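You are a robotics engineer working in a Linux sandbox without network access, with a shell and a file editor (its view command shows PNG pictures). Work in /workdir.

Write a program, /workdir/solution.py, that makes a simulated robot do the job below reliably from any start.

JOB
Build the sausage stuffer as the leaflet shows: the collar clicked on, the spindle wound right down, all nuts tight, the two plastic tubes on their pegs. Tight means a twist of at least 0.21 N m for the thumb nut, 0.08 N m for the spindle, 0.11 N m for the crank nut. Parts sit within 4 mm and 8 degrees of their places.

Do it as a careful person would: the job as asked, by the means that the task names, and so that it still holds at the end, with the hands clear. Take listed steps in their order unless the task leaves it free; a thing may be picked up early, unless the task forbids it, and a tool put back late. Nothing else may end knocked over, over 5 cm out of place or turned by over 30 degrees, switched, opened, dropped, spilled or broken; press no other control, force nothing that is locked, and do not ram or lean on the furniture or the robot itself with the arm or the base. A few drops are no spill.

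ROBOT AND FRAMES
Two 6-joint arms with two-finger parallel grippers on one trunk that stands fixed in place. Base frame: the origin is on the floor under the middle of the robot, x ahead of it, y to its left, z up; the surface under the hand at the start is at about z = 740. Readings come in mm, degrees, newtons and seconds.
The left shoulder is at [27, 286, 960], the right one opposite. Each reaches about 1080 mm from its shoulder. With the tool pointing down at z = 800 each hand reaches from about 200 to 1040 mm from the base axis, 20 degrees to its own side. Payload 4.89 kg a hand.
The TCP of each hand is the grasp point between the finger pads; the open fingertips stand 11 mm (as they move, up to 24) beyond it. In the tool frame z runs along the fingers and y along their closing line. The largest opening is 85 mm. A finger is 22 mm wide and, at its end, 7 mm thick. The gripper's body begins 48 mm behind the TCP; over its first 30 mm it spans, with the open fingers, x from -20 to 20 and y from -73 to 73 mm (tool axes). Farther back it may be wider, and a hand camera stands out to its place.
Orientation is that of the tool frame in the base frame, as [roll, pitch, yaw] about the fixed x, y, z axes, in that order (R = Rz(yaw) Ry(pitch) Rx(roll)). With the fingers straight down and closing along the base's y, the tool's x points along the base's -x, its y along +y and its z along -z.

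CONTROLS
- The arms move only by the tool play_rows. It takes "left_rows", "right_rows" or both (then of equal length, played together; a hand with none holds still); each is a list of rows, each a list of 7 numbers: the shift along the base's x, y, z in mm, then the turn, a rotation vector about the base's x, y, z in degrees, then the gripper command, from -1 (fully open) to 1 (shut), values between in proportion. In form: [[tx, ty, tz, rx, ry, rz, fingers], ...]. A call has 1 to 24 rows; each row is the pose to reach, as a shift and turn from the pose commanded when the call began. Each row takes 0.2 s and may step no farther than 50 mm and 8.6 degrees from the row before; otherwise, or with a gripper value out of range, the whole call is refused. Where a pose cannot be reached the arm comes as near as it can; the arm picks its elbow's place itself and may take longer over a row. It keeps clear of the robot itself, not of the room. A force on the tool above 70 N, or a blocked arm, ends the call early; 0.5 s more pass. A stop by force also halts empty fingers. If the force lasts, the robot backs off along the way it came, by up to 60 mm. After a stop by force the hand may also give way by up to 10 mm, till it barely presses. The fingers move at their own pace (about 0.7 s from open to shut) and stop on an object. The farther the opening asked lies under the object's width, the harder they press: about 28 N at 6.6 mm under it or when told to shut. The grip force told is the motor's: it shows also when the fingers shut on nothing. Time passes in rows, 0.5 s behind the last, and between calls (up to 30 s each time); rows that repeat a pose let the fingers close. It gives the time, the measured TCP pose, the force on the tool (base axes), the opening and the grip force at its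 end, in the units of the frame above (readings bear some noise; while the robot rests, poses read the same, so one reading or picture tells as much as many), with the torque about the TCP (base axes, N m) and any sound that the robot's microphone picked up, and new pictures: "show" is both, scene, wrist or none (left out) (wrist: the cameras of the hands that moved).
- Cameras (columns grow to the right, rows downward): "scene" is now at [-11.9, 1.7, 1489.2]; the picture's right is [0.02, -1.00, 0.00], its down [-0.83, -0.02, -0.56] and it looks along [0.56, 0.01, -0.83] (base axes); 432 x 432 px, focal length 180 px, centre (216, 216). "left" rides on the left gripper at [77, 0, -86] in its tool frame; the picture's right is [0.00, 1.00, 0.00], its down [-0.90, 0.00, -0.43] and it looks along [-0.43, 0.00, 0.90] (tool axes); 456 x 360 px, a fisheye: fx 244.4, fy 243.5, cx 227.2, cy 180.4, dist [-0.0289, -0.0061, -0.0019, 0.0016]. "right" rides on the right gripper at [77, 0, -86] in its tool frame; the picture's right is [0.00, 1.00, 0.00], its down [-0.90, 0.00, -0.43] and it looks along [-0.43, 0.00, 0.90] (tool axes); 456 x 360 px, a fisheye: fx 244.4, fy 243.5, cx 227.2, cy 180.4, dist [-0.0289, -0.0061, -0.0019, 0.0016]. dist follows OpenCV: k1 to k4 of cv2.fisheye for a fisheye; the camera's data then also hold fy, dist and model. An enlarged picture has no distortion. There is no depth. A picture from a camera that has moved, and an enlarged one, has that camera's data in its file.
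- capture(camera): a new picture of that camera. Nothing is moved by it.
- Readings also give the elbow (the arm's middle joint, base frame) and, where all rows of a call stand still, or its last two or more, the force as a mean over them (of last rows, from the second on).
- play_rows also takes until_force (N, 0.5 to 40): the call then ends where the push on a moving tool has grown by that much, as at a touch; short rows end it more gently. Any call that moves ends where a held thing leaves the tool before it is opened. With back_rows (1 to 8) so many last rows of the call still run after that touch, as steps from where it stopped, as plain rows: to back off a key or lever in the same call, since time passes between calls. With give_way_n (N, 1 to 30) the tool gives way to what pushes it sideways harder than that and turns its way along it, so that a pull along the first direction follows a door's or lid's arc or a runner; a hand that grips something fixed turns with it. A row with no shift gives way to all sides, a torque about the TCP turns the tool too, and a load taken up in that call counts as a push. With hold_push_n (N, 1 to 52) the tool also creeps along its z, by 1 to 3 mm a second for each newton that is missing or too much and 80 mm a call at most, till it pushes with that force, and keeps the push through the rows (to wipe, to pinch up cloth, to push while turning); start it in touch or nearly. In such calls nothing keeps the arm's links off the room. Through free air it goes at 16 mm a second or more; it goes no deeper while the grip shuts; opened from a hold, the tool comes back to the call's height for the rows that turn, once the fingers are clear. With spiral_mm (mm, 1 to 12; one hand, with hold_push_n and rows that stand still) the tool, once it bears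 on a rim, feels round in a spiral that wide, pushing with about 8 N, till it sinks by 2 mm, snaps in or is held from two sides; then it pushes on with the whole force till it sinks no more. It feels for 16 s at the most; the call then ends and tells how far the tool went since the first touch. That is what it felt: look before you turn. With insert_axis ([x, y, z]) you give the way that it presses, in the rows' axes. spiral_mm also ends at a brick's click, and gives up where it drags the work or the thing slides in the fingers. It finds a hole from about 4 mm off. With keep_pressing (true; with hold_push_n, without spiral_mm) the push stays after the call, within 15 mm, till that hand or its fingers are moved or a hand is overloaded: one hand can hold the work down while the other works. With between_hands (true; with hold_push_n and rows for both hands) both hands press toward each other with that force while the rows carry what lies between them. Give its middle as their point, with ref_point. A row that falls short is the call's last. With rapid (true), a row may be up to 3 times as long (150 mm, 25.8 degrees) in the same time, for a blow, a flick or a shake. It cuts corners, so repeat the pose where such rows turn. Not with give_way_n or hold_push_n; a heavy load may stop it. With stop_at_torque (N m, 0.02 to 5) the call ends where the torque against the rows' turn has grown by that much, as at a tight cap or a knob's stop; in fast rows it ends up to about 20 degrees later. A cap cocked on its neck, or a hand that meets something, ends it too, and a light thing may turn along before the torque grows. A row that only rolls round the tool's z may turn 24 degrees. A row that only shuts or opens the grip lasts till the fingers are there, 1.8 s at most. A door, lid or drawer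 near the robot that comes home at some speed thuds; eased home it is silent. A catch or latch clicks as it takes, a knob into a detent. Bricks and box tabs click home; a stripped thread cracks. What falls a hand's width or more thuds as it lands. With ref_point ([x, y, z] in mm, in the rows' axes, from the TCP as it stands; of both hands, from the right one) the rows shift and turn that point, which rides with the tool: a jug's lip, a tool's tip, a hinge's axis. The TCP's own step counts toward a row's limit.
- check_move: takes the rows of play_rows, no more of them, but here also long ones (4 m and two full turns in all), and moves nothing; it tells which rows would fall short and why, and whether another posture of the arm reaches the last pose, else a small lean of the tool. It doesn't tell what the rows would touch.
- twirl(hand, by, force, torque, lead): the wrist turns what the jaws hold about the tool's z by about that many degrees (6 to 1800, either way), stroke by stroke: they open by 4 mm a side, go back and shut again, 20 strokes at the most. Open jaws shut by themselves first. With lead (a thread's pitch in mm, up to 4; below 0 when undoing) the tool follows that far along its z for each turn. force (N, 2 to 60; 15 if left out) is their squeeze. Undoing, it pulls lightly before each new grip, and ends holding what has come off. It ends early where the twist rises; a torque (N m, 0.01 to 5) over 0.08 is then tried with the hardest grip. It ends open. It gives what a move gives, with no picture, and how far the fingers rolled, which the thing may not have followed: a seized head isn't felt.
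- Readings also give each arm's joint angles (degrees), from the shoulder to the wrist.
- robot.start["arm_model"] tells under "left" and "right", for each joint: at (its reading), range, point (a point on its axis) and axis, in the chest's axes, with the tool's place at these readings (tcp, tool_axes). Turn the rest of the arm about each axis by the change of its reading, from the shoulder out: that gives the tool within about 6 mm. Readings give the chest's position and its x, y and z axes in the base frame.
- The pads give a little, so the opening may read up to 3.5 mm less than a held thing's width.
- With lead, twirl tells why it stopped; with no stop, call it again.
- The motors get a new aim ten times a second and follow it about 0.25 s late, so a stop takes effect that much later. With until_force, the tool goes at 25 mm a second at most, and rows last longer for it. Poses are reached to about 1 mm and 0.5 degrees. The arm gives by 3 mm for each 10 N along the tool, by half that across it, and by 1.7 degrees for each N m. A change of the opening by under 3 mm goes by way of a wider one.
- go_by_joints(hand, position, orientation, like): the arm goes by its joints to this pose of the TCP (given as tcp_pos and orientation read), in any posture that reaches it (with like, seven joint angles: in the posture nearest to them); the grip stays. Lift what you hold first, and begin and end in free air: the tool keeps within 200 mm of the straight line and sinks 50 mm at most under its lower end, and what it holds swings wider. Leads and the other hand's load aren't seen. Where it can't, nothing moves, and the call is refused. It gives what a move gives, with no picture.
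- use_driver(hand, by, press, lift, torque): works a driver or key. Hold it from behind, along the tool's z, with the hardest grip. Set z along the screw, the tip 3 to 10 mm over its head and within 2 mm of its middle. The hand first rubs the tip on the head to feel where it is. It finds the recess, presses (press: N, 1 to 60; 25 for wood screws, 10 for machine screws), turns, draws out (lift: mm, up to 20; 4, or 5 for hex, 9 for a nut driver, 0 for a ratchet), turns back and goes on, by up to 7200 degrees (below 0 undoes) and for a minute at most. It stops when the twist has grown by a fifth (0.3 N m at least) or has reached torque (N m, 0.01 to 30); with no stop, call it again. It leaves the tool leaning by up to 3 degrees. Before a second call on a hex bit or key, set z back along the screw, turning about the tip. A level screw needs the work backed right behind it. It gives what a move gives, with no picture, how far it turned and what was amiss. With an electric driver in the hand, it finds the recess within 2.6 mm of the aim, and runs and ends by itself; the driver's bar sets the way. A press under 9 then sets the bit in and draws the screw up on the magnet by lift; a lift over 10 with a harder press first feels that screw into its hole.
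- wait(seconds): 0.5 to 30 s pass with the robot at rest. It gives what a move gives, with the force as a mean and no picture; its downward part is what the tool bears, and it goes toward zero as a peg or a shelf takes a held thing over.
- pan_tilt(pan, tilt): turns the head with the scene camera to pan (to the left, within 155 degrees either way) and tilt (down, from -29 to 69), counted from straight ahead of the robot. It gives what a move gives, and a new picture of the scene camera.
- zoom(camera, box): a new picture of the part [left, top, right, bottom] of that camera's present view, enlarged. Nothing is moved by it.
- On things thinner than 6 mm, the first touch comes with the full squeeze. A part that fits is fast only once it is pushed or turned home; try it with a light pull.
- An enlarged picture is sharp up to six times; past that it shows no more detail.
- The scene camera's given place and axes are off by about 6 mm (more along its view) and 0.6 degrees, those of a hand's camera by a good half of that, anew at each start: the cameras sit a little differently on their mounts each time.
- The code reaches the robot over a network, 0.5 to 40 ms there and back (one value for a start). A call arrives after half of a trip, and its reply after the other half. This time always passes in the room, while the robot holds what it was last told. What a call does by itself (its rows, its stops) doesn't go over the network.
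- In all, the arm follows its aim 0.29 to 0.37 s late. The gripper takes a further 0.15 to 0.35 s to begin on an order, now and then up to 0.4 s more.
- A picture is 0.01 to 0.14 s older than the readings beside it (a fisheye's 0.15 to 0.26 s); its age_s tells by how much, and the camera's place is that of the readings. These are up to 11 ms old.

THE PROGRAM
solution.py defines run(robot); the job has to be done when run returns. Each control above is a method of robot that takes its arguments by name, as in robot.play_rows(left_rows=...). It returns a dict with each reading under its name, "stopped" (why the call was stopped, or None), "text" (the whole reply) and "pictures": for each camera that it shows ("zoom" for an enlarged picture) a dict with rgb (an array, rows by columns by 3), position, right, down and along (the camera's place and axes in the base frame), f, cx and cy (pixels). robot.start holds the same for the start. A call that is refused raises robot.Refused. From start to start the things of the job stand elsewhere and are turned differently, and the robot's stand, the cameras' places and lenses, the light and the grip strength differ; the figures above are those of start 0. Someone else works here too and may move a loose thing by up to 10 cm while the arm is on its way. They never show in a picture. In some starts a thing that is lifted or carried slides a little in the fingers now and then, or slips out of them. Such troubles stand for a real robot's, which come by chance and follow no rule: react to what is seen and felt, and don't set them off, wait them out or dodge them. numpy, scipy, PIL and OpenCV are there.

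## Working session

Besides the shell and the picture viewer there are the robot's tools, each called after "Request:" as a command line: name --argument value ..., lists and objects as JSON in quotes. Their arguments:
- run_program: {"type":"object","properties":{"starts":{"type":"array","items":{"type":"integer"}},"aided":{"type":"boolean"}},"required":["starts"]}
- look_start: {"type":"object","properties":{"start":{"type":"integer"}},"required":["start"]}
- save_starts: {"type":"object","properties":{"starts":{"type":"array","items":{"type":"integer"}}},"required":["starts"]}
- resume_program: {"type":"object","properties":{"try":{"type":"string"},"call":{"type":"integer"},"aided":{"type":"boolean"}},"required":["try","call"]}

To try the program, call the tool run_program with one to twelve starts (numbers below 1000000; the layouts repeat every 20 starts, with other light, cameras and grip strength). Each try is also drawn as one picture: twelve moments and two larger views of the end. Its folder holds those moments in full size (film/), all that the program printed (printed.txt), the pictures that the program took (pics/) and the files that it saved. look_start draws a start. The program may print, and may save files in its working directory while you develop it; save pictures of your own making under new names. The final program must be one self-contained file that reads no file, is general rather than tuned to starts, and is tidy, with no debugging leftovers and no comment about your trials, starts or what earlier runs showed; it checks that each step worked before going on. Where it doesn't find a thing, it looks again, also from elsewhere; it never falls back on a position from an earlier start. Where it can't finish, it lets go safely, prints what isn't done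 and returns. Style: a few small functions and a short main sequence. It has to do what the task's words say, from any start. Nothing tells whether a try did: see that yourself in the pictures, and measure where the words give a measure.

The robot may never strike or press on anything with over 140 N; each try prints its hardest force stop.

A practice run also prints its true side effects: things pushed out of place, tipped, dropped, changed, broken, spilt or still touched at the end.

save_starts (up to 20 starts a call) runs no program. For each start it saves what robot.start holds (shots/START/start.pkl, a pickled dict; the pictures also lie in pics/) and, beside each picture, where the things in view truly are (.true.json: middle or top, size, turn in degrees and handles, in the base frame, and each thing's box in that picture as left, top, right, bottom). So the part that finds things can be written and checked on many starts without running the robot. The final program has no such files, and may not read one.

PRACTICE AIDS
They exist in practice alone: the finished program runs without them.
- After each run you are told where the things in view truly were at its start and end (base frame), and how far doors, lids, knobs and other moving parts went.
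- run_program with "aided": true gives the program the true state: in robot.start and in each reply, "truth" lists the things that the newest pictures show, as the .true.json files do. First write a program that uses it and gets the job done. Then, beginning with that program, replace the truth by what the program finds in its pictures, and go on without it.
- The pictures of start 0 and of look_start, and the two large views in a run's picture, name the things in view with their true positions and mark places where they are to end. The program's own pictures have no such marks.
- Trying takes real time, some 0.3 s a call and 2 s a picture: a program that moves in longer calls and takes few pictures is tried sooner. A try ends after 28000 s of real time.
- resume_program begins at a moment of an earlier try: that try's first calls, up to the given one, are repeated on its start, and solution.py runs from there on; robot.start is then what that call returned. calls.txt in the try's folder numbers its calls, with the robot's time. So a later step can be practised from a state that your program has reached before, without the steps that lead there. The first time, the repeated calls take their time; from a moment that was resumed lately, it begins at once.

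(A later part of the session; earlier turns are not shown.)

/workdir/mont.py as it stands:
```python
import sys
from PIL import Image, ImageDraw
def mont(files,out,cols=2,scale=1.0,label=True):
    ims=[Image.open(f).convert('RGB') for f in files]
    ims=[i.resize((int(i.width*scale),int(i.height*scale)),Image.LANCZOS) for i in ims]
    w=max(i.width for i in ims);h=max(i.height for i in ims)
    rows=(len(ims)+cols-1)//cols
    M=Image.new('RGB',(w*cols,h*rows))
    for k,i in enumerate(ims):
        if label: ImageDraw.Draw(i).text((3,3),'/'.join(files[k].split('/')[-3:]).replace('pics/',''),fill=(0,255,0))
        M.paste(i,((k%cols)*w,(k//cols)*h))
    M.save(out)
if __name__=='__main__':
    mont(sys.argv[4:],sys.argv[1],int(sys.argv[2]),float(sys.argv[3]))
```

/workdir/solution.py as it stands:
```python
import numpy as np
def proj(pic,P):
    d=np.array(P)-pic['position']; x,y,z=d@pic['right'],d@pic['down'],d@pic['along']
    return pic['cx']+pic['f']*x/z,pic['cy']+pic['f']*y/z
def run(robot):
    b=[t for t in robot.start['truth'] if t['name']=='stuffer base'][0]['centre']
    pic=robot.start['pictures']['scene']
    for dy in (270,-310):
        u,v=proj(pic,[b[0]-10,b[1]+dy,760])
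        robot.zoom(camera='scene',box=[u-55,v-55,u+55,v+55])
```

View /workdir/v/a.png

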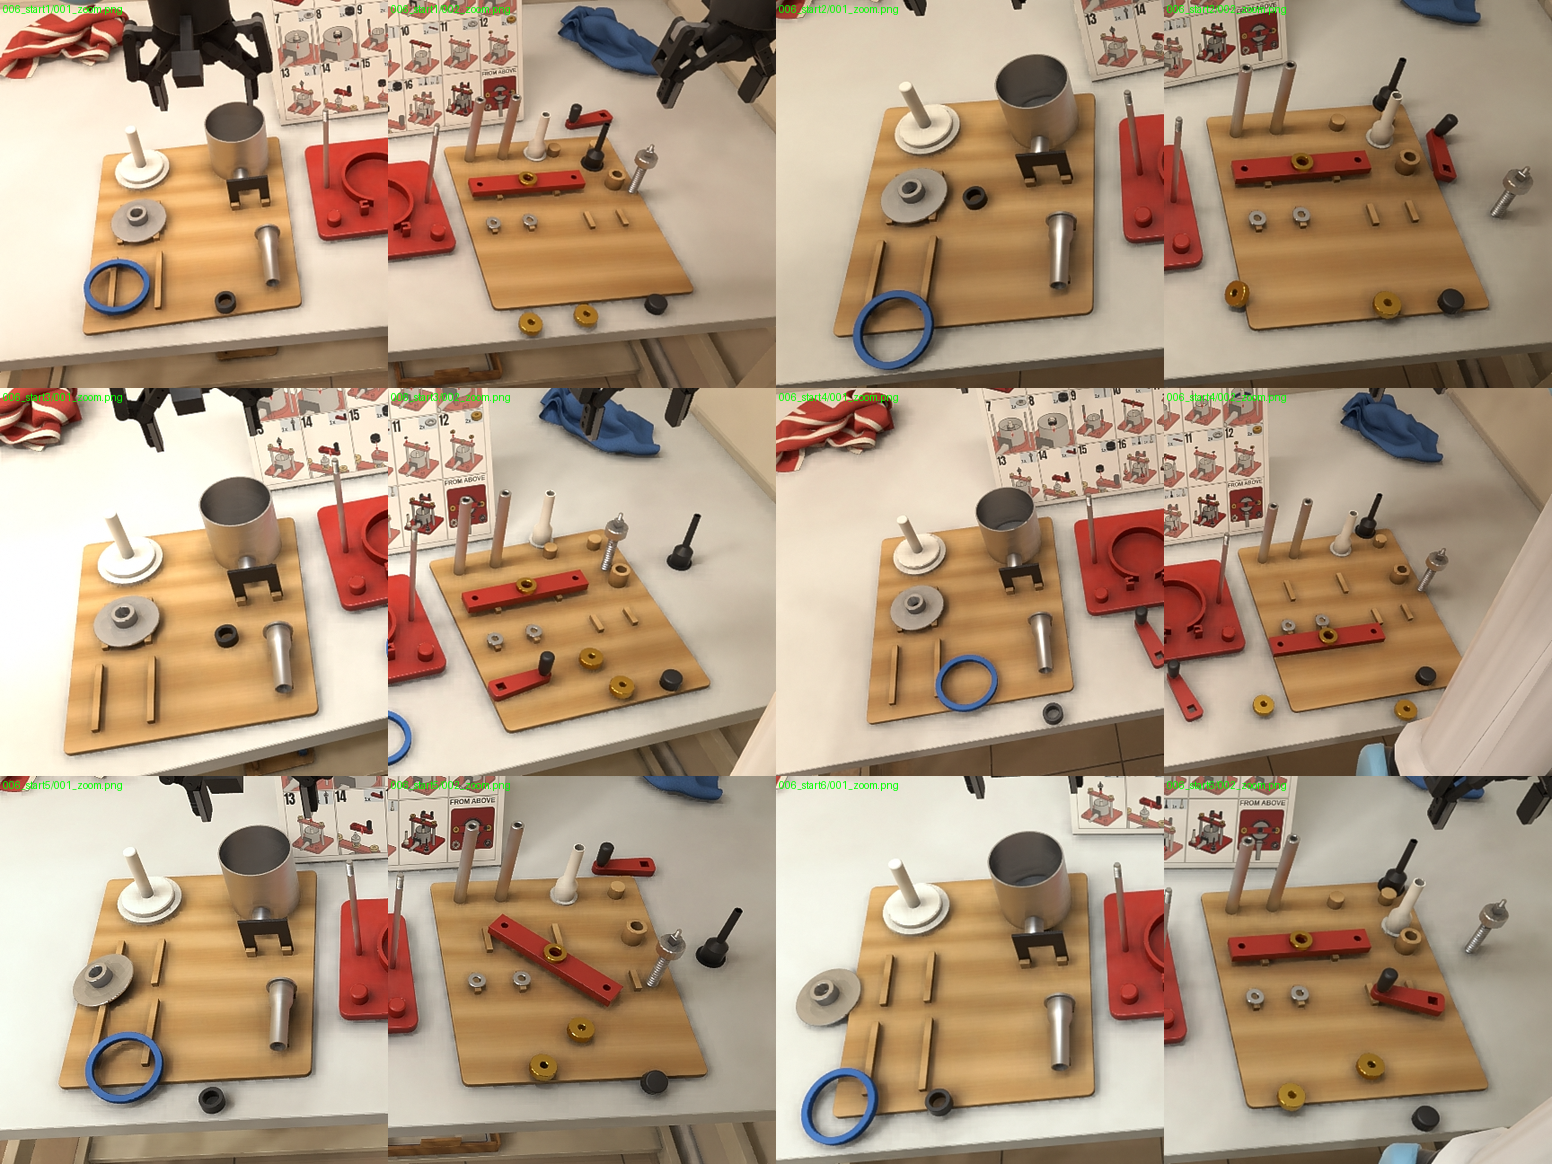

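View /workdir/v/b.png

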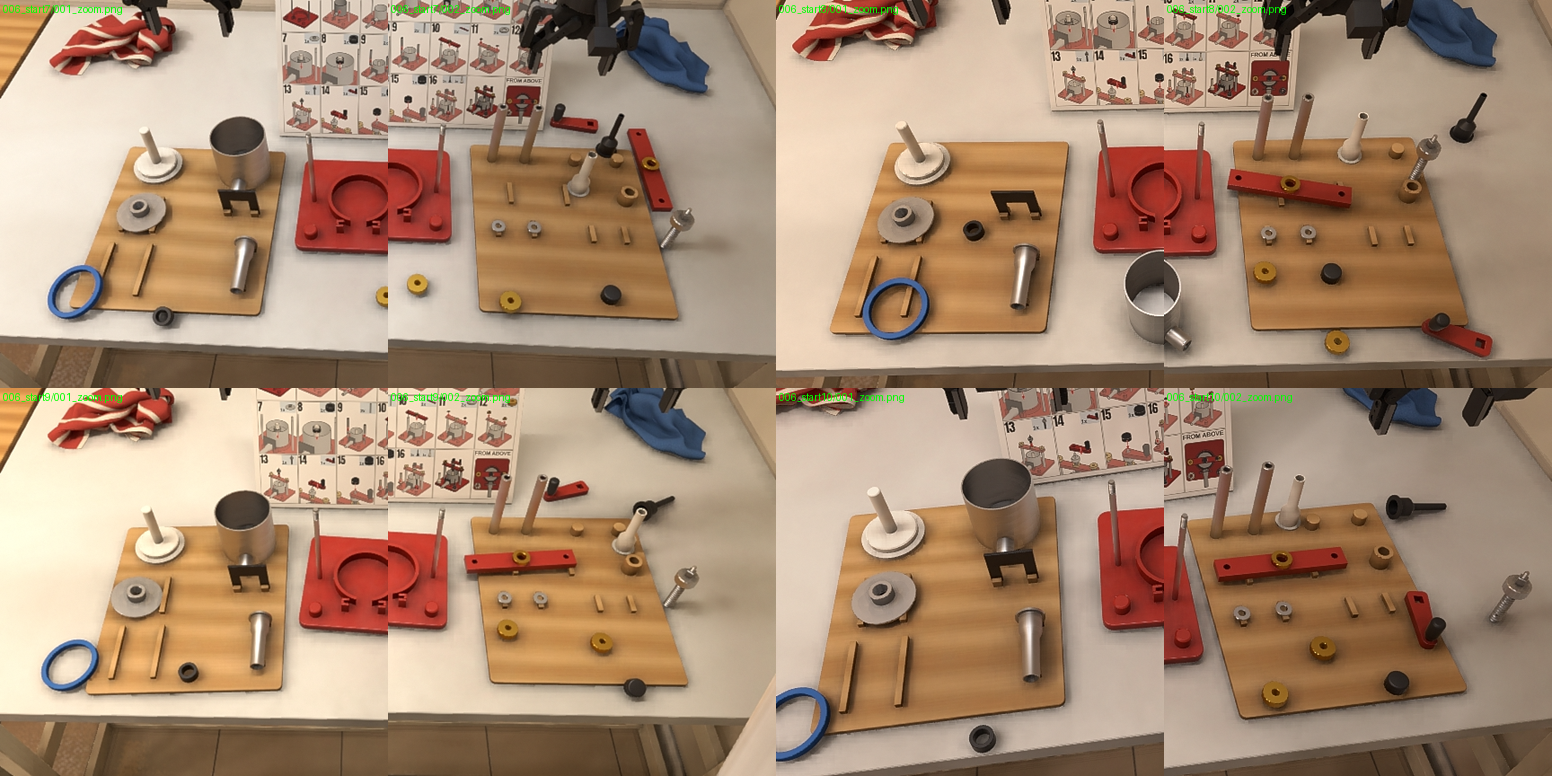

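Request:
run_program --starts '[11,12,13,14,15,16,17,18,19]' --aided true

```text
start 11: the program ran to its end; ended at 0 s after 2 calls; force stops 0; side effects: none; picture: runs/007_start11/film.png
truly, at the start (base frame, mm): stuffer base middle [640.0, -184.0, 825.0], turned -83.0 degrees; stuffer barrel middle [724.0, 18.0, 790.0], turned -93.0 degrees; steel tube middle [533.0, -3.0, 766.0], turned -93.0 degrees; locking fork middle [645.0, 12.0, 777.0], turned -93.0 degrees; piston middle [745.0, 167.0, 794.0], turned -93.0 degrees; piston seal middle [477.0, 166.0, 754.0], turned 103.0 degrees; seal plate middle [615.0, 268.0, 754.0], turned -96.0 degrees; stuffer bridge middle [711.0, -442.0, 764.0], turned -89.0 degrees; spacer middle [760.0, -350.0, 810.0], turned -90.0 degrees; washer middle [615.0, -350.0, 757.0], turned -90.0 degrees; white tube middle [760.0, -490.0, 790.0], turned -90.0 degrees; spacer middle [760.0, -405.0, 810.0], turned -90.0 degrees; washer middle [615.0, -405.0, 757.0], turned -90.0 degrees; black tube middle [861.0, -599.0, 751.0], turned 104.0 degrees; crank middle [524.0, -488.0, 771.0], turned 97.0 degrees; stem collar middle [576.0, 69.0, 755.0], turned 141.0 degrees
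truly, at the end (base frame, mm): stuffer base middle [640.0, -184.0, 825.0], turned -83.0 degrees; stuffer barrel middle [724.0, 18.0, 790.0], turned -93.0 degrees; steel tube middle [533.0, -3.0, 766.0], turned -93.0 degrees; locking fork middle [645.0, 12.0, 777.0], turned -93.0 degrees; piston middle [745.0, 167.0, 794.0], turned -93.0 degrees; piston seal middle [477.0, 166.0, 754.0], turned 103.0 degrees; seal plate middle [615.0, 268.0, 754.0], turned -96.0 degrees; stuffer bridge middle [711.0, -442.0, 764.0], turned -89.0 degrees; spacer middle [760.0, -350.0, 810.0], turned -90.0 degrees; washer middle [615.0, -350.0, 757.0], turned -90.0 degrees; white tube middle [760.0, -490.0, 790.0], turned -90.0 degrees; spacer middle [760.0, -405.0, 810.0], turned -90.0 degrees; washer middle [615.0, -405.0, 757.0], turned -90.0 degrees; black tube middle [861.0, -599.0, 751.0], turned 104.0 degrees; crank middle [524.0, -488.0, 771.0], turned 97.0 degrees; stem collar middle [576.0, 69.0, 755.0], turned 141.0 degrees

start 12: the program ran to its end; ended at 0 s after 2 calls; force stops 0; side effects: none; picture: runs/007_start12/film.png
truly, at the start (base frame, mm): stuffer base middle [483.0, -76.0, 825.0], turned 84.0 degrees; stuffer barrel middle [621.0, 115.0, 790.0], turned -93.0 degrees; steel tube middle [430.0, 94.0, 766.0], turned -93.0 degrees; locking fork middle [542.0, 109.0, 777.0], turned -93.0 degrees; piston middle [641.0, 265.0, 794.0], turned -93.0 degrees; piston seal middle [372.0, 285.0, 755.0], turned -66.0 degrees; seal plate middle [527.0, 281.0, 765.0], turned -58.0 degrees; stuffer bridge middle [597.0, -294.0, 765.0], turned 93.0 degrees; spacer middle [660.0, -250.0, 810.0], turned -90.0 degrees; washer middle [515.0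, -250.0, 757.0], turned -90.0 degrees; white tube middle [767.0, -387.0, 752.0], turned 98.0 degrees; spacer middle [660.0, -305.0, 810.0], turned -90.0 degrees; washer middle [515.0, -305.0, 757.0], turned -90.0 degrees; black tube middle [629.0, -465.0, 790.0], turned 10.0 degrees; crank middle [729.0, -515.0, 763.0], turned -55.0 degrees; stem collar middle [401.0, 196.0, 755.0], turned -82.0 degrees
truly, at the end (base frame, mm): stuffer base middle [483.0, -76.0, 825.0], turned 84.0 degrees; stuffer barrel middle [621.0, 115.0, 790.0], turned -93.0 degrees; steel tube middle [430.0, 94.0, 766.0], turned -93.0 degrees; locking fork middle [542.0, 109.0, 777.0], turned -93.0 degrees; piston middle [641.0, 265.0, 794.0], turned -93.0 degrees; piston seal middle [372.0, 285.0, 755.0], turned -66.0 degrees; seal plate middle [527.0, 281.0, 765.0], turned -58.0 degrees; stuffer bridge middle [597.0, -294.0, 765.0], turned 93.0 degrees; spacer middle [660.0, -250.0, 810.0], turned -90.0 degrees; washer middle [515.0, -250.0, 757.0], turned -90.0 degrees; white tube middle [767.0, -387.0, 752.0], turned 98.0 degrees; spacer middle [660.0, -305.0, 810.0], turned -90.0 degrees; washer middle [515.0, -305.0, 757.0], turned -90.0 degrees; black tube middle [629.0, -465.0, 790.0], turned 10.0 degrees; crank middle [729.0, -515.0, 763.0], turned -55.0 degrees; stem collar middle [401.0, 196.0, 755.0], turned -82.0 degrees

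start 13: the program ran to its end; ended at 0 s after 2 calls; force stops 0; side effects: none; picture: runs/007_start13/film.png
truly, at the start (base frame, mm): stuffer base middle [500.0, -34.0, 825.0], turned -90.0 degrees; stuffer barrel middle [561.0, 154.0, 790.0], turned -93.0 degrees; steel tube middle [370.0, 136.0, 766.0], turned -93.0 degrees; locking fork middle [481.0, 149.0, 777.0], turned -93.0 degrees; piston middle [583.0, 303.0, 794.0], turned -93.0 degrees; piston seal middle [332.0, 343.0, 755.0], turned 33.0 degrees; seal plate middle [466.0, 403.0, 754.0], turned 38.0 degrees; stuffer bridge middle [535.0, -270.0, 765.0], turned -90.0 degrees; spacer middle [610.0, -200.0, 810.0], turned -90.0 degrees; washer middle [465.0, -200.0, 757.0], turned -90.0 degrees; white tube middle [601.0, -314.0, 790.0], turned -171.0 degrees; spacer middle [610.0, -255.0, 810.0], turned -90.0 degrees; washer middle [465.0, -255.0, 757.0], turned -90.0 degrees; black tube middle [511.0, -510.0, 751.0], turned -172.0 degrees; crank middle [673.0, -415.0, 763.0], turned 68.0 degrees; stem collar middle [421.0, 199.0, 755.0], turned -45.0 degrees
truly, at the end (base frame, mm): stuffer base middle [500.0, -34.0, 825.0], turned -90.0 degrees; stuffer barrel middle [561.0, 154.0, 790.0], turned -93.0 degrees; steel tube middle [370.0, 136.0, 766.0], turned -93.0 degrees; locking fork middle [481.0, 149.0, 777.0], turned -93.0 degrees; piston middle [583.0, 303.0, 794.0], turned -93.0 degrees; piston seal middle [332.0, 343.0, 755.0], turned 33.0 degrees; seal plate middle [466.0, 403.0, 754.0], turned 38.0 degrees; stuffer bridge middle [535.0, -270.0, 765.0], turned -90.0 degrees; spacer middle [610.0, -200.0, 810.0], turned -90.0 degrees; washer middle [465.0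, -200.0, 757.0], turned -90.0 degrees; white tube middle [601.0, -314.0, 790.0], turned -171.0 degrees; spacer middle [610.0, -255.0, 810.0], turned -90.0 degrees; washer middle [465.0, -255.0, 757.0], turned -90.0 degrees; black tube middle [511.0, -510.0, 751.0], turned -172.0 degrees; crank middle [673.0, -415.0, 763.0], turned 68.0 degrees; stem collar middle [421.0, 199.0, 755.0], turned -45.0 degrees

start 14: the program ran to its end; ended at 0 s after 2 calls; force stops 0; side effects: none; picture: runs/007_start14/film.png
truly, at the start (base frame, mm): stuffer base middle [566.0, -163.0, 825.0], turned -92.0 degrees; stuffer barrel middle [634.0, 20.0, 790.0], turned -90.0 degrees; steel tube middle [444.0, -10.0, 766.0], turned -90.0 degrees; locking fork middle [555.0, 10.0, 777.0], turned -90.0 degrees; piston middle [647.0, 170.0, 794.0], turned -90.0 degrees; piston seal middle [373.0, 228.0, 753.0], turned -50.0 degrees; seal plate middle [502.0, 200.0, 765.0], turned -10.0 degrees; stuffer bridge middle [564.0, -378.0, 765.0], turned 120.0 degrees; spacer middle [660.0, -350.0, 810.0], turned -90.0 degrees; washer middle [515.0, -350.0, 757.0], turned -90.0 degrees; white tube middle [670.0, -527.0, 790.0], turned -104.0 degrees; spacer middle [660.0, -405.0, 810.0], turned -90.0 degrees; washer middle [515.0, -405.0, 757.0], turned -90.0 degrees; black tube middle [703.0, -613.0, 782.0], turned 76.0 degrees; crank middle [517.0, -592.0, 759.0], turned 10.0 degrees; stem collar middle [523.0, 58.0, 755.0], turned 28.0 degrees
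truly, at the end (base frame, mm): stuffer base middle [566.0, -163.0, 825.0], turned -92.0 degrees; stuffer barrel middle [634.0, 20.0, 790.0], turned -90.0 degrees; steel tube middle [444.0, -10.0, 766.0], turned -90.0 degrees; locking fork middle [555.0, 10.0, 777.0], turned -90.0 degrees; piston middle [647.0, 170.0, 794.0], turned -90.0 degrees; piston seal middle [373.0, 228.0, 753.0], turned -50.0 degrees; seal plate middle [502.0, 200.0, 765.0], turned -10.0 degrees; stuffer bridge middle [564.0, -378.0, 765.0], turned 120.0 degrees; spacer middle [660.0, -350.0, 810.0], turned -90.0 degrees; washer middle [515.0, -350.0, 757.0], turned -90.0 degrees; white tube middle [670.0, -527.0, 790.0], turned -104.0 degrees; spacer middle [660.0, -405.0, 810.0], turned -90.0 degrees; washer middle [515.0, -405.0, 757.0], turned -90.0 degrees; black tube middle [703.0, -613.0, 782.0], turned 76.0 degrees; crank middle [517.0, -592.0, 759.0], turned 10.0 degrees; stem collar middle [523.0, 58.0, 755.0], turned 28.0 degrees

start 15: the program ran to its end; ended at 0 s after 2 calls; force stops 0; side effects: none; picture: runs/007_start15/film.png
truly, at the start (base frame, mm): stuffer base middle [568.0, -139.0, 825.0], turned -91.0 degrees; stuffer barrel middle [634.0, 70.0, 790.0], turned -90.0 degrees; steel tube middle [444.0, 40.0, 766.0], turned -90.0 degrees; locking fork middle [555.0, 60.0, 777.0], turned -90.0 degrees; piston middle [647.0, 220.0, 794.0], turned -90.0 degrees; piston seal middle [379.0, 202.0, 754.0], turned -120.0 degrees; seal plate middle [463.0, 317.0, 753.0], turned 96.0 degrees; stuffer bridge middle [516.0, -584.0, 749.0], turned 7.0 degrees; spacer middle [660.0, -300.0, 810.0], turned -90.0 degrees; washer middle [515.0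, -300.0, 757.0], turned -90.0 degrees; white tube middle [668.0, -413.0, 790.0], turned -155.0 degrees; spacer middle [660.0, -355.0, 810.0], turned -90.0 degrees; washer middle [515.0, -355.0, 757.0], turned -90.0 degrees; black tube middle [660.0, -510.0, 790.0], turned -90.0 degrees; crank middle [392.0, -309.0, 771.0], turned 179.0 degrees; stem collar middle [426.0, 91.0, 755.0], turned 116.0 degrees
truly, at the end (base frame, mm): stuffer base middle [568.0, -139.0, 825.0], turned -91.0 degrees; stuffer barrel middle [634.0, 70.0, 790.0], turned -90.0 degrees; steel tube middle [444.0, 40.0, 766.0], turned -90.0 degrees; locking fork middle [555.0, 60.0, 777.0], turned -90.0 degrees; piston middle [647.0, 220.0, 794.0], turned -90.0 degrees; piston seal middle [379.0, 202.0, 754.0], turned -120.0 degrees; seal plate middle [463.0, 317.0, 753.0], turned 96.0 degrees; stuffer bridge middle [516.0, -584.0, 749.0], turned 7.0 degrees; spacer middle [660.0, -300.0, 810.0], turned -90.0 degrees; washer middle [515.0, -300.0, 757.0], turned -90.0 degrees; white tube middle [668.0, -413.0, 790.0], turned -155.0 degrees; spacer middle [660.0, -355.0, 810.0], turned -90.0 degrees; washer middle [515.0, -355.0, 757.0], turned -90.0 degrees; black tube middle [660.0, -510.0, 790.0], turned -90.0 degrees; crank middle [392.0, -309.0, 771.0], turned 179.0 degrees; stem collar middle [426.0, 91.0, 755.0], turned 116.0 degrees

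start 16: the program ran to its end; ended at 0 s after 2 calls; force stops 0; side effects: none; picture: runs/007_start16/film.png
truly, at the start (base frame, mm): stuffer base middle [515.0, -66.0, 825.0], turned -85.0 degrees; stuffer barrel middle [582.0, 129.0, 790.0], turned -90.0 degrees; steel tube middle [393.0, 99.0, 766.0], turned -90.0 degrees; locking fork middle [504.0, 119.0, 777.0], turned -90.0 degrees; piston middle [595.0, 279.0, 794.0], turned -90.0 degrees; piston seal middle [346.0, 363.0, 750.0], turned -84.0 degrees; seal plate middle [491.0, 279.0, 765.0], turned -90.0 degrees; stuffer bridge middle [696.0, -452.0, 749.0], turned -111.0 degrees; spacer middle [610.0, -250.0, 810.0], turned -90.0 degrees; washer middle [465.0, -250.0, 757.0], turned -90.0 degrees; white tube middle [593.0, -368.0, 790.0], turned 21.0 degrees; spacer middle [610.0, -305.0, 810.0], turned -90.0 degrees; washer middle [465.0, -305.0, 757.0], turned -90.0 degrees; black tube middle [554.0, -562.0, 782.0], turned -40.0 degrees; crank middle [422.0, -522.0, 763.0], turned 158.0 degrees; stem collar middle [376.0, 269.0, 755.0], turned -98.0 degrees
truly, at the end (base frame, mm): stuffer base middle [515.0, -66.0, 825.0], turned -85.0 degrees; stuffer barrel middle [582.0, 129.0, 790.0], turned -90.0 degrees; steel tube middle [393.0, 99.0, 766.0], turned -90.0 degrees; locking fork middle [504.0, 119.0, 777.0], turned -90.0 degrees; piston middle [595.0, 279.0, 794.0], turned -90.0 degrees; piston seal middle [346.0, 363.0, 750.0], turned -84.0 degrees; seal plate middle [491.0, 279.0, 765.0], turned -90.0 degrees; stuffer bridge middle [696.0, -452.0, 749.0], turned -111.0 degrees; spacer middle [610.0, -250.0, 810.0], turned -90.0 degrees; washer middle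 [465.0, -250.0, 757.0], turned -90.0 degrees; white tube middle [593.0, -368.0, 790.0], turned 21.0 degrees; spacer middle [610.0, -305.0, 810.0], turned -90.0 degrees; washer middle [465.0, -305.0, 757.0], turned -90.0 degrees; black tube middle [554.0, -562.0, 782.0], turned -40.0 degrees; crank middle [422.0, -522.0, 763.0], turned 158.0 degrees; stem collar middle [376.0, 269.0, 755.0], turned -98.0 degrees

start 17: the program ran to its end; ended at 0 s after 2 calls; force stops 0; side effects: none; picture: runs/007_start17/film.png
truly, at the start (base frame, mm): stuffer base middle [522.0, 31.0, 825.0], turned -88.0 degrees; stuffer barrel middle [584.0, 220.0, 790.0], turned -90.0 degrees; steel tube middle [394.0, 190.0, 766.0], turned -90.0 degrees; locking fork middle [505.0, 210.0, 777.0], turned -90.0 degrees; piston middle [597.0, 370.0, 794.0], turned -90.0 degrees; piston seal middle [323.0, 382.0, 754.0], turned 31.0 degrees; seal plate middle [493.0, 370.0, 765.0], turned -90.0 degrees; stuffer bridge middle [535.0, -196.0, 765.0], turned 97.0 degrees; spacer middle [610.0, -150.0, 810.0], turned -90.0 degrees; washer middle [465.0, -150.0, 757.0], turned -90.0 degrees; white tube middle [635.0, -327.0, 790.0], turned -46.0 degrees; spacer middle [610.0, -205.0, 810.0], turned -90.0 degrees; washer middle [465.0, -205.0, 757.0], turned -90.0 degrees; black tube middle [489.0, -478.0, 782.0], turned -36.0 degrees; crank middle [344.0, -341.0, 771.0], turned -86.0 degrees; stem collar middle [364.0, 287.0, 755.0], turned 63.0 degrees
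truly, at the end (base frame, mm): stuffer base middle [522.0, 31.0, 825.0], turned -88.0 degrees; stuffer barrel middle [584.0, 220.0, 790.0], turned -90.0 degrees; steel tube middle [394.0, 190.0, 766.0], turned -90.0 degrees; locking fork middle [505.0, 210.0, 777.0], turned -90.0 degrees; piston middle [597.0, 370.0, 794.0], turned -90.0 degrees; piston seal middle [323.0, 382.0, 754.0], turned 31.0 degrees; seal plate middle [493.0, 370.0, 765.0], turned -90.0 degrees; stuffer bridge middle [535.0, -196.0, 765.0], turned 97.0 degrees; spacer middle [610.0, -150.0, 810.0], turned -90.0 degrees; washer middle [465.0, -150.0, 757.0], turned -90.0 degrees; white tube middle [635.0, -327.0, 790.0], turned -46.0 degrees; spacer middle [610.0, -205.0, 810.0], turned -90.0 degrees; washer middle [465.0, -205.0, 757.0], turned -90.0 degrees; black tube middle [489.0, -478.0, 782.0], turned -36.0 degrees; crank middle [344.0, -341.0, 771.0], turned -86.0 degrees; stem collar middle [364.0, 287.0, 755.0], turned 63.0 degrees

start 18: the program ran to its end; ended at 0 s after 2 calls; force stops 0; side effects: none; picture: runs/007_start18/film.png
truly, at the start (base frame, mm): stuffer base middle [670.0, -137.0, 825.0], turned -89.0 degrees; stuffer barrel middle [718.0, 67.0, 790.0], turned -91.0 degrees; steel tube middle [528.0, 40.0, 766.0], turned -91.0 degrees; locking fork middle [639.0, 58.0, 777.0], turned -91.0 degrees; piston middle [734.0, 216.0, 794.0], turned -91.0 degrees; piston seal middle [491.0, 244.0, 756.0], turned 16.0 degrees; seal plate middle [628.0, 296.0, 755.0], turned -12.0 degrees; stuffer bridge middle [676.0, -369.0, 765.0], turned -89.0 degrees; spacer middle [749.0, -298.0, 810.0], turned -89.0 degrees; washer middle [604.0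, -301.0, 757.0], turned -89.0 degrees; white tube middle [753.0, -403.0, 790.0], turned -164.0 degrees; spacer middle [750.0, -353.0, 810.0], turned -89.0 degrees; washer middle [605.0, -356.0, 757.0], turned -89.0 degrees; black tube middle [762.0, -609.0, 751.0], turned 22.0 degrees; crank middle [601.0, -399.0, 760.0], turned -20.0 degrees; stem collar middle [510.0, 145.0, 755.0], turned 63.0 degrees
truly, at the end (base frame, mm): stuffer base middle [670.0, -137.0, 825.0], turned -89.0 degrees; stuffer barrel middle [718.0, 67.0, 790.0], turned -91.0 degrees; steel tube middle [528.0, 40.0, 766.0], turned -91.0 degrees; locking fork middle [639.0, 58.0, 777.0], turned -91.0 degrees; piston middle [734.0, 216.0, 794.0], turned -91.0 degrees; piston seal middle [491.0, 244.0, 756.0], turned 16.0 degrees; seal plate middle [628.0, 296.0, 755.0], turned -12.0 degrees; stuffer bridge middle [676.0, -369.0, 765.0], turned -89.0 degrees; spacer middle [749.0, -298.0, 810.0], turned -89.0 degrees; washer middle [604.0, -301.0, 757.0], turned -89.0 degrees; white tube middle [753.0, -403.0, 790.0], turned -164.0 degrees; spacer middle [750.0, -353.0, 810.0], turned -89.0 degrees; washer middle [605.0, -356.0, 757.0], turned -89.0 degrees; black tube middle [762.0, -609.0, 751.0], turned 22.0 degrees; crank middle [601.0, -399.0, 760.0], turned -20.0 degrees; stem collar middle [510.0, 145.0, 755.0], turned 63.0 degrees

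start 19: the program ran to its end; ended at 0 s after 2 calls; force stops 0; side effects: none; picture: runs/007_start19/film.png
truly, at the start (base frame, mm): stuffer base middle [463.0, -79.0, 825.0], turned -90.0 degrees; stuffer barrel middle [534.0, 120.0, 790.0], turned -90.0 degrees; steel tube middle [344.0, 90.0, 766.0], turned -90.0 degrees; locking fork middle [455.0, 110.0, 777.0], turned -90.0 degrees; piston middle [547.0, 270.0, 794.0], turned -90.0 degrees; piston seal middle [294.0, -8.0, 744.0], turned -65.0 degrees; seal plate middle [302.0, 189.0, 757.0], turned -77.0 degrees; stuffer bridge middle [528.0, -549.0, 749.0], turned -22.0 degrees; spacer middle [560.0, -250.0, 810.0], turned -90.0 degrees; washer middle [415.0, -250.0, 757.0], turned -90.0 degrees; white tube middle [560.0, -390.0, 790.0], turned -90.0 degrees; spacer middle [560.0, -305.0, 810.0], turned -90.0 degrees; washer middle [415.0, -305.0, 757.0], turned -90.0 degrees; black tube middle [560.0, -460.0, 790.0], turned -90.0 degrees; crank middle [621.0, -352.0, 763.0], turned -107.0 degrees; stem collar middle [463.0, 202.0, 755.0], turned 22.0 degrees
truly, at the end (base frame, mm): stuffer base middle [463.0, -79.0, 825.0], turned -90.0 degrees; stuffer barrel middle [534.0, 120.0, 790.0], turned -90.0 degrees; steel tube middle [344.0, 90.0, 766.0], turned -90.0 degrees; locking fork middle [455.0, 110.0, 777.0], turned -90.0 degrees; piston middle [547.0, 270.0, 794.0], turned -90.0 degrees; piston seal middle [294.0, -8.0, 744.0], turned -65.0 degrees; seal plate middle [302.0, 189.0, 757.0], turned -77.0 degrees; stuffer bridge middle [528.0, -549.0, 749.0], turned -22.0 degrees; spacer middle [560.0, -250.0, 810.0], turned -90.0 degrees; washer middle [415.0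, -250.0, 757.0], turned -90.0 degrees; white tube middle [560.0, -390.0, 790.0], turned -90.0 degrees; spacer middle [560.0, -305.0, 810.0], turned -90.0 degrees; washer middle [415.0, -305.0, 757.0], turned -90.0 degrees; black tube middle [560.0, -460.0, 790.0], turned -90.0 degrees; crank middle [621.0, -352.0, 763.0], turned -107.0 degrees; stem collar middle [463.0, 202.0, 755.0], turned 22.0 degrees
```

```bash
cd /workdir; python3 mont.py v/a.png 4 0.9 $(for s in 11 12 13 14 15 16; do ls runs/007_start$s/pics/*zoom.png; done); python3 mont.py v/b.png 4 0.9 $(for s in 17 18 19; do ls runs/007_start$s/pics/*zoom.png; done)
```

```text
(no output)
```

View /workdir/v/a.png

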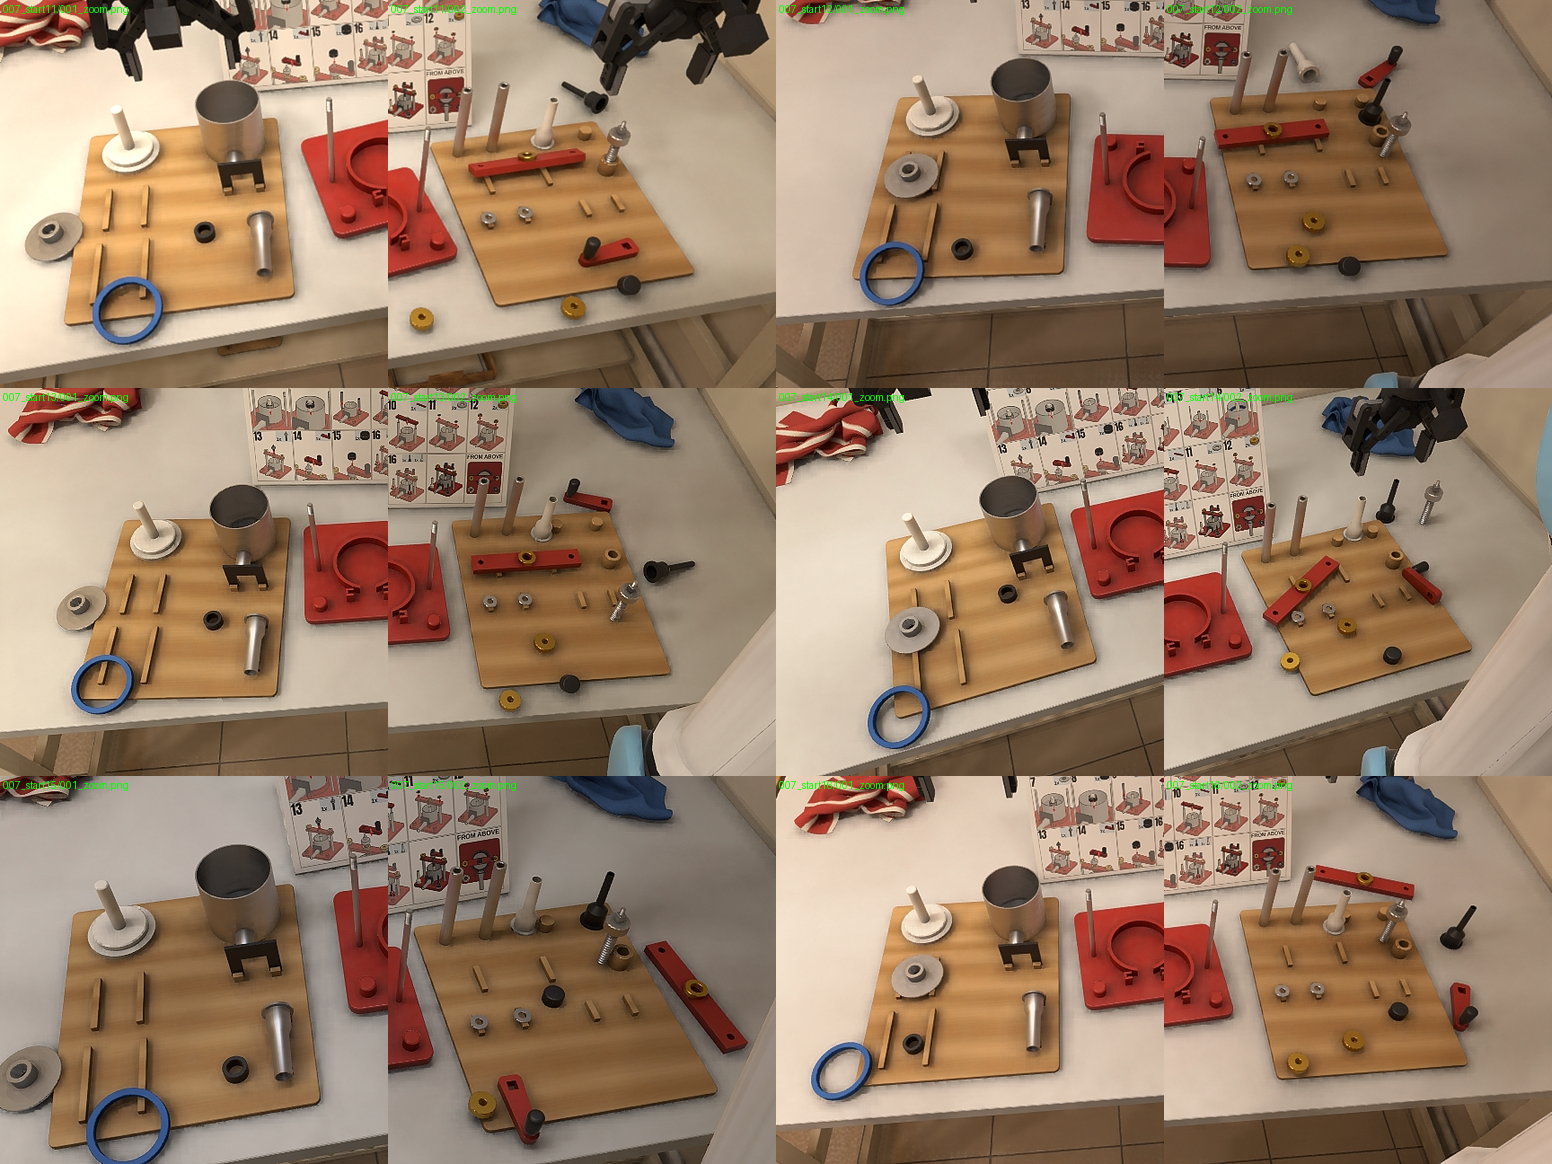

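View /workdir/v/b.png

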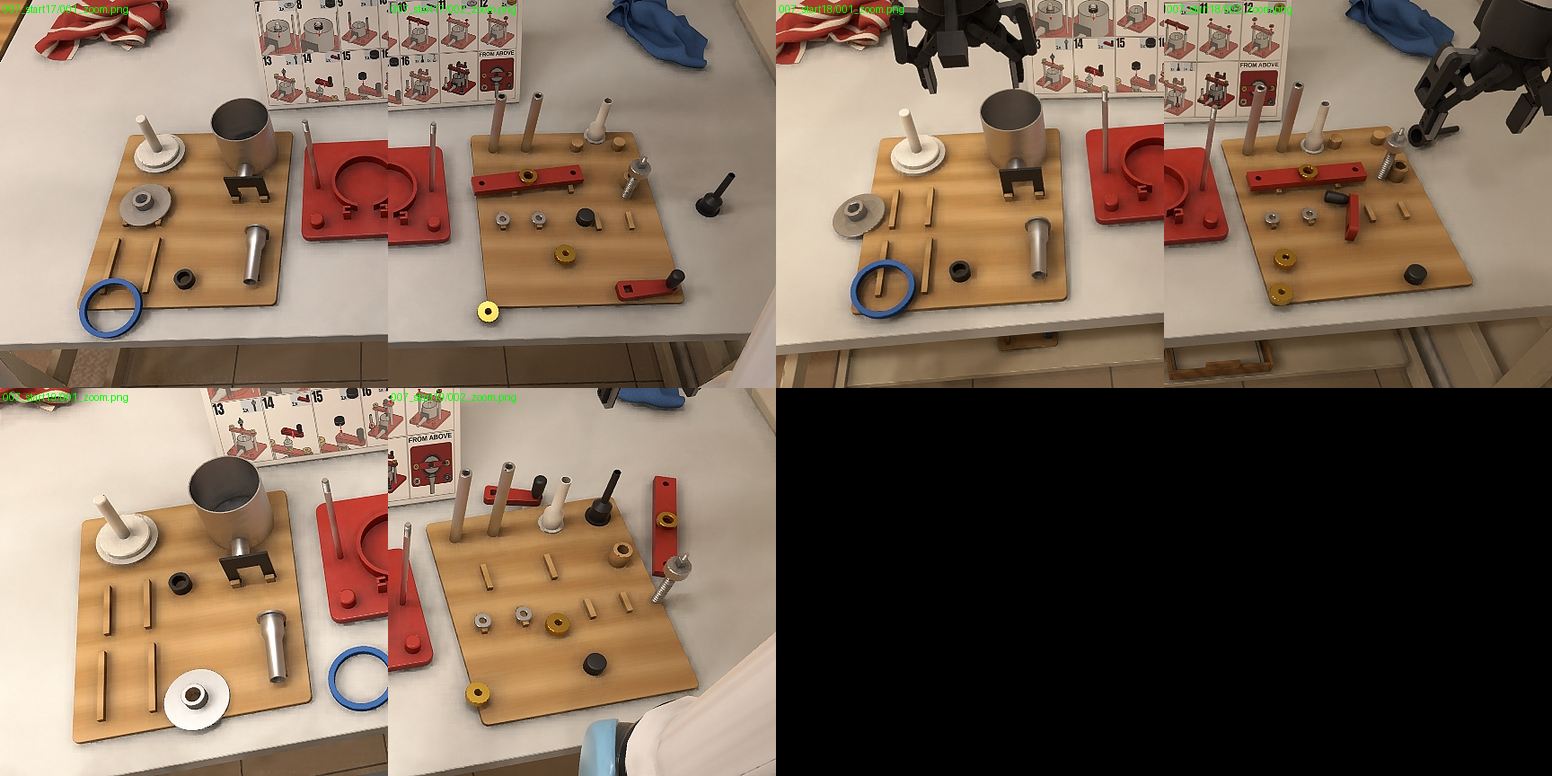

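```bash
cd /workdir
mkdir -p dev; cat > dev/lib0.py <<'EOF'
import numpy as np, time, pickle
from scipy.spatial.transform import Rotation as Rot
def frame(p=(0,0,0),R=None):
    T=np.eye(4); T[:3,3]=p
    if R is not None: T[:3,:3]=R.as_matrix() if isinstance(R,Rot) else R
    return T
def turn(ax,deg): return frame(R=Rot.from_euler(ax,deg,degrees=True))
inv=np.linalg.inv
DOWN=turn('y',180)
def cam_pose(pic): return frame(pic['position'],np.column_stack([pic['right'],pic['down'],pic['along']]))
class Arm:
    def __init__(s,robot,name):
        s.robot,s.name=robot,name; s.grip=-1; s.take(robot.start)
        s.lens=robot.start['pictures'].get(name)
        s.mount=frame((77,0,-86),np.array([[0,1,0],[-.9025,0,-.4307],[-.4307,0,.9025]]).T)
        if s.lens is None: s.lens=robot.capture(camera=name)['pictures'][name]
        s.mount=inv(s.T)@cam_pose(s.lens)
    def take(s,r):
        s.r=r; n=s.name
        s.T=frame(r[n+'_tcp_pos'],Rot.from_euler('xyz',r[n+'_orientation'],degrees=True))
        s.opening=r[n+'_opening']; s.force=np.array(r[n+'_wrist_force']); return r
    def rows(s,rows,**k): return s.take(s.robot.play_rows(**{s.name+'_rows':[[float(x) for x in r] for r in rows]},**k))
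    def go(s,T,step=45,hold=1,**k):
        d=T[:3,3]-s.T[:3,3]; w=Rot.from_matrix(T[:3,:3]@s.T[:3,:3].T).as_rotvec(degrees=True)
        n=int(max(np.linalg.norm(d)/step,np.linalg.norm(w)/8))+1
        if n>22:
            s.go(frame(s.T[:3,3]+d/2,Rot.from_rotvec(w/2,degrees=True).as_matrix()@s.T[:3,:3]),step,0,**k); return s.go(T,step,hold,**k)
        return s.rows([[*d*min(i,n)/n,*w*min(i,n)/n,s.grip] for i in range(1,n+1+hold)],**k)
    def fingers(s,mm):
        s.grip=float(np.clip(1-mm/42.5,-1,1)); return s.rows([[0,0,0,0,0,0,s.grip]]*2)
    def aim(s,P,dist,yaw=0,tilt=0):
        """camera looks at P; tilt = angle of the view from straight down, toward heading yaw"""
        Rt=turn('z',yaw)@turn('y',25.5-tilt)@DOWN
        C=Rt@s.mount
        return frame(np.array(P)-dist*C[:3,2]-C[:3,3],Rt[:3,:3])
    def zoom(s,P,rad):
        c=(inv(s.T@s.mount)@[*P,1])[:3]; L=s.lens
        th=np.arctan2(np.hypot(*c[:2]),c[2]); k=L['dist']; t=th*(1+k[0]*th**2+k[1]*th**4+k[2]*th**6+k[3]*th**8)/max(np.hypot(*c[:2]),1e-6)
        u,v=L['cx']+L['f']*t*c[0],L['cy']+L['fy']*t*c[1]; h=L['f']*np.arctan(rad/np.linalg.norm(c))
        pic=s.robot.zoom(camera=s.name,box=[max(u-h,0),max(v-h,0),min(u+h,456),min(v+h,360)])['pictures']['zoom']
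        pic['tcp']=s.T.copy(); pic['hand']=s.name; pic['opening']=s.opening
        return pic
def truth(robot,name): return [t for t in robot.start['truth'] if t['name']==name]
EOF
cat > dev/e1.py <<'EOF'
def run(robot):
    L,R=Arm(robot,'left'),Arm(robot,'right'); out=[]
    b=np.array(truth(robot,'stuffer base')[0]['centre']); b[2]=770
    print(np.round(L.mount,4),np.round(R.mount,4))
    R.go(frame((450,-480,1080))@DOWN)
    for A in (L,R):
        sg=1 if A is L else -1
        for yaw,tilt,dist in ((0,0,380),(0,35,360),(70*sg,20,380),(-70*sg,20,380),(-130*sg,10,400),(0,15,300)):
            T=A.aim(b,dist,yaw,tilt); t=time.time()
            r=A.go(T,hold=2); e=inv(T)@A.T
            print(A.name,yaw,tilt,np.round(e[:3,3],1),np.round(Rot.from_matrix(e[:3,:3]).as_rotvec(degrees=True),2),r['stopped'],r[A.name+'_joint angles'],round(time.time()-t,1),r['t'])
            t=time.time()
            p=A.zoom(b,150); p['tag']='base'; out.append(p)
            p=A.zoom(b,60); p['tag']='base'; out.append(p)
            print('pics',round(time.time()-t,1))
        A.go(frame((450,430*sg,1080))@DOWN)
    pickle.dump(out,open('views.pkl','wb'))
EOF
cat dev/lib0.py dev/e1.py > solution.py
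```

```text
(no output)
```

Request:
run_program --starts '[2]' --aided true

```text
start 2: the program ran to its end; ended at 47 s after 39 calls; force stops 0; side effects: none; picture: runs/008_start2/film.png
truly, at the start (base frame, mm): stuffer base middle [501.0, -27.0, 825.0], turned -89.0 degrees; stuffer barrel middle [584.0, 170.0, 790.0], turned -90.0 degrees; steel tube middle [394.0, 140.0, 766.0], turned -90.0 degrees; locking fork middle [505.0, 160.0, 777.0], turned -90.0 degrees; piston middle [597.0, 320.0, 794.0], turned -90.0 degrees; piston seal middle [323.0, 316.0, 755.0], turned 103.0 degrees; seal plate middle [493.0, 320.0, 765.0], turned -90.0 degrees; stuffer bridge middle [535.0, -270.0, 765.0], turned -90.0 degrees; spacer middle [610.0, -200.0, 810.0], turned -90.0 degrees; washer middle [465.0, -200.0, 757.0], turned -90.0 degrees; white tube middle [582.0, -392.0, 790.0], turned 9.0 degrees; spacer middle [610.0, -255.0, 810.0], turned -90.0 degrees; washer middle [465.0, -255.0, 757.0], turned -90.0 degrees; black tube middle [644.0, -420.0, 790.0], turned -46.0 degrees; crank middle [547.0, -468.0, 765.0], turned -9.0 degrees; stem collar middle [483.0, 247.0, 755.0], turned -49.0 degrees
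truly, at the end (base frame, mm): stuffer base middle [501.0, -27.0, 825.0], turned -89.0 degrees; stuffer barrel middle [584.0, 170.0, 790.0], turned -90.0 degrees; steel tube middle [394.0, 140.0, 766.0], turned -90.0 degrees; locking fork middle [505.0, 160.0, 777.0], turned -90.0 degrees; piston middle [597.0, 320.0, 794.0], turned -90.0 degrees; piston seal middle [323.0, 316.0, 755.0], turned 103.0 degrees; seal plate middle [493.0, 320.0, 765.0], turned -90.0 degrees; stuffer bridge middle [535.0, -270.0, 765.0], turned -90.0 degrees; spacer middle [610.0, -200.0, 810.0], turned -90.0 degrees; washer middle [465.0, -200.0, 757.0], turned -90.0 degrees; white tube middle [582.0, -392.0, 790.0], turned 9.0 degrees; spacer middle [610.0, -255.0, 810.0], turned -90.0 degrees; washer middle [465.0, -255.0, 757.0], turned -90.0 degrees; black tube middle [644.0, -420.0, 790.0], turned -46.0 degrees; crank middle [547.0, -468.0, 765.0], turned -9.0 degrees; stem collar middle [483.0, 247.0, 755.0], turned -49.0 degrees
[[ 3.000e-04 -9.036e-01 -4.283e-01  7.600e+01]
 [ 1.000e+00  1.000e-04  5.000e-04  7.000e-01]
 [-4.000e-04 -4.283e-01  9.036e-01 -8.530e+01]
 [ 0.000e+00  0.000e+00  0.000e+00  1.000e+00]] [[ 8.000e-04 -9.037e-01 -4.281e-01  7.580e+01]
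 [ 1.000e+00  4.000e-04  1.000e-03  6.000e-01]
 [-8.000e-04 -4.281e-01  9.037e-01 -8.500e+01]
 [ 0.000e+00  0.000e+00  0.000e+00  1.000e+00]]
left 0 0 [-0.1 -2.5  0.5] [-0.14  0.1   0.09] None [27.4, 33.9, 0.0, 58.3, 69.2, 78.6, 24.9] 2.1 3.8
pics 3.5
left 0 35 [ 0.7  1.8 -0.1] [ 0.03 -0.3  -0.39] None [43.0, 7.3, 0.0, 107.0, 121.6, 96.6, 42.9] 2.3 6.0
pics 3.8
left 70 20 [-1.  -0.7  0.1] [-0.03  0.1   0.3 ] None [36.3, 20.6, 0.0, 81.8, 103.9, 84.6, 106.1] 3.1 8.9
pics 3.1
left -70 20 [-0.  -0.9 -0.9] [0.18 0.1  0.2 ] None [30.9, 13.1, 0.0, 90.0, 98.6, 93.4, -39.1] 4.8 13.7
pics 3.4
left -130 10 [0.2 0.7 0.2] [ 0.05  0.   -0.19] None [37.4, 18.4, 0.0, 81.9, 100.9, 105.5, -92.5] 2.9 16.4
pics 3.2
left 0 15 [0.6 1.5 0.3] [-0.08  0.2  -0.1 ] None [31.8, 23.0, 0.0, 87.2, 101.0, 84.5, 31.4] 4.3 21.0
pics 3.2
right 0 0 [3.  1.9 0.3] [ 0.04  0.   -0.09] None [23.3, 28.4, 0.0, 66.5, 71.2, 80.2, 21.2] 3.2 27.4
pics 3.1
right 0 35 [-1.1 -0.4 -0.1] [-0.12  0.2  -0.1 ] None [37.7, 1.4, 0.0, 113.4, 122.2, 95.6, 37.3] 1.9 29.6
pics 2.6
right -70 20 [-0.3  0.2  0.6] [ 0.  -0.2  0. ] None [32.4, 15.1, 0.0, 89.1, 105.4, 84.8, 102.5] 2.2 32.5
pics 2.9
right 70 20 [-0.9 -0.1  0.7] [-0.02 -0.2   0.2 ] None [25.9, 8.4, 0.0, 96.0, 100.6, 93.7, -43.8] 3.5 37.2
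pics 2.6
right 130 10 [ 0.8 -0.4 -0.5] [0.37 0.2  0.1 ] None [33.2, 13.0, 0.0, 89.2, 104.4, 105.5, -97.1] 2.3 40.0
pics 2.8
right 0 15 [ 0.7 -0.7  0.6] [-0.13  0.1  -0.39] None [27.2, 18.1, 0.0, 94.0, 102.7, 85.1, 26.5] 3.3 44.5
pics 2.6
```

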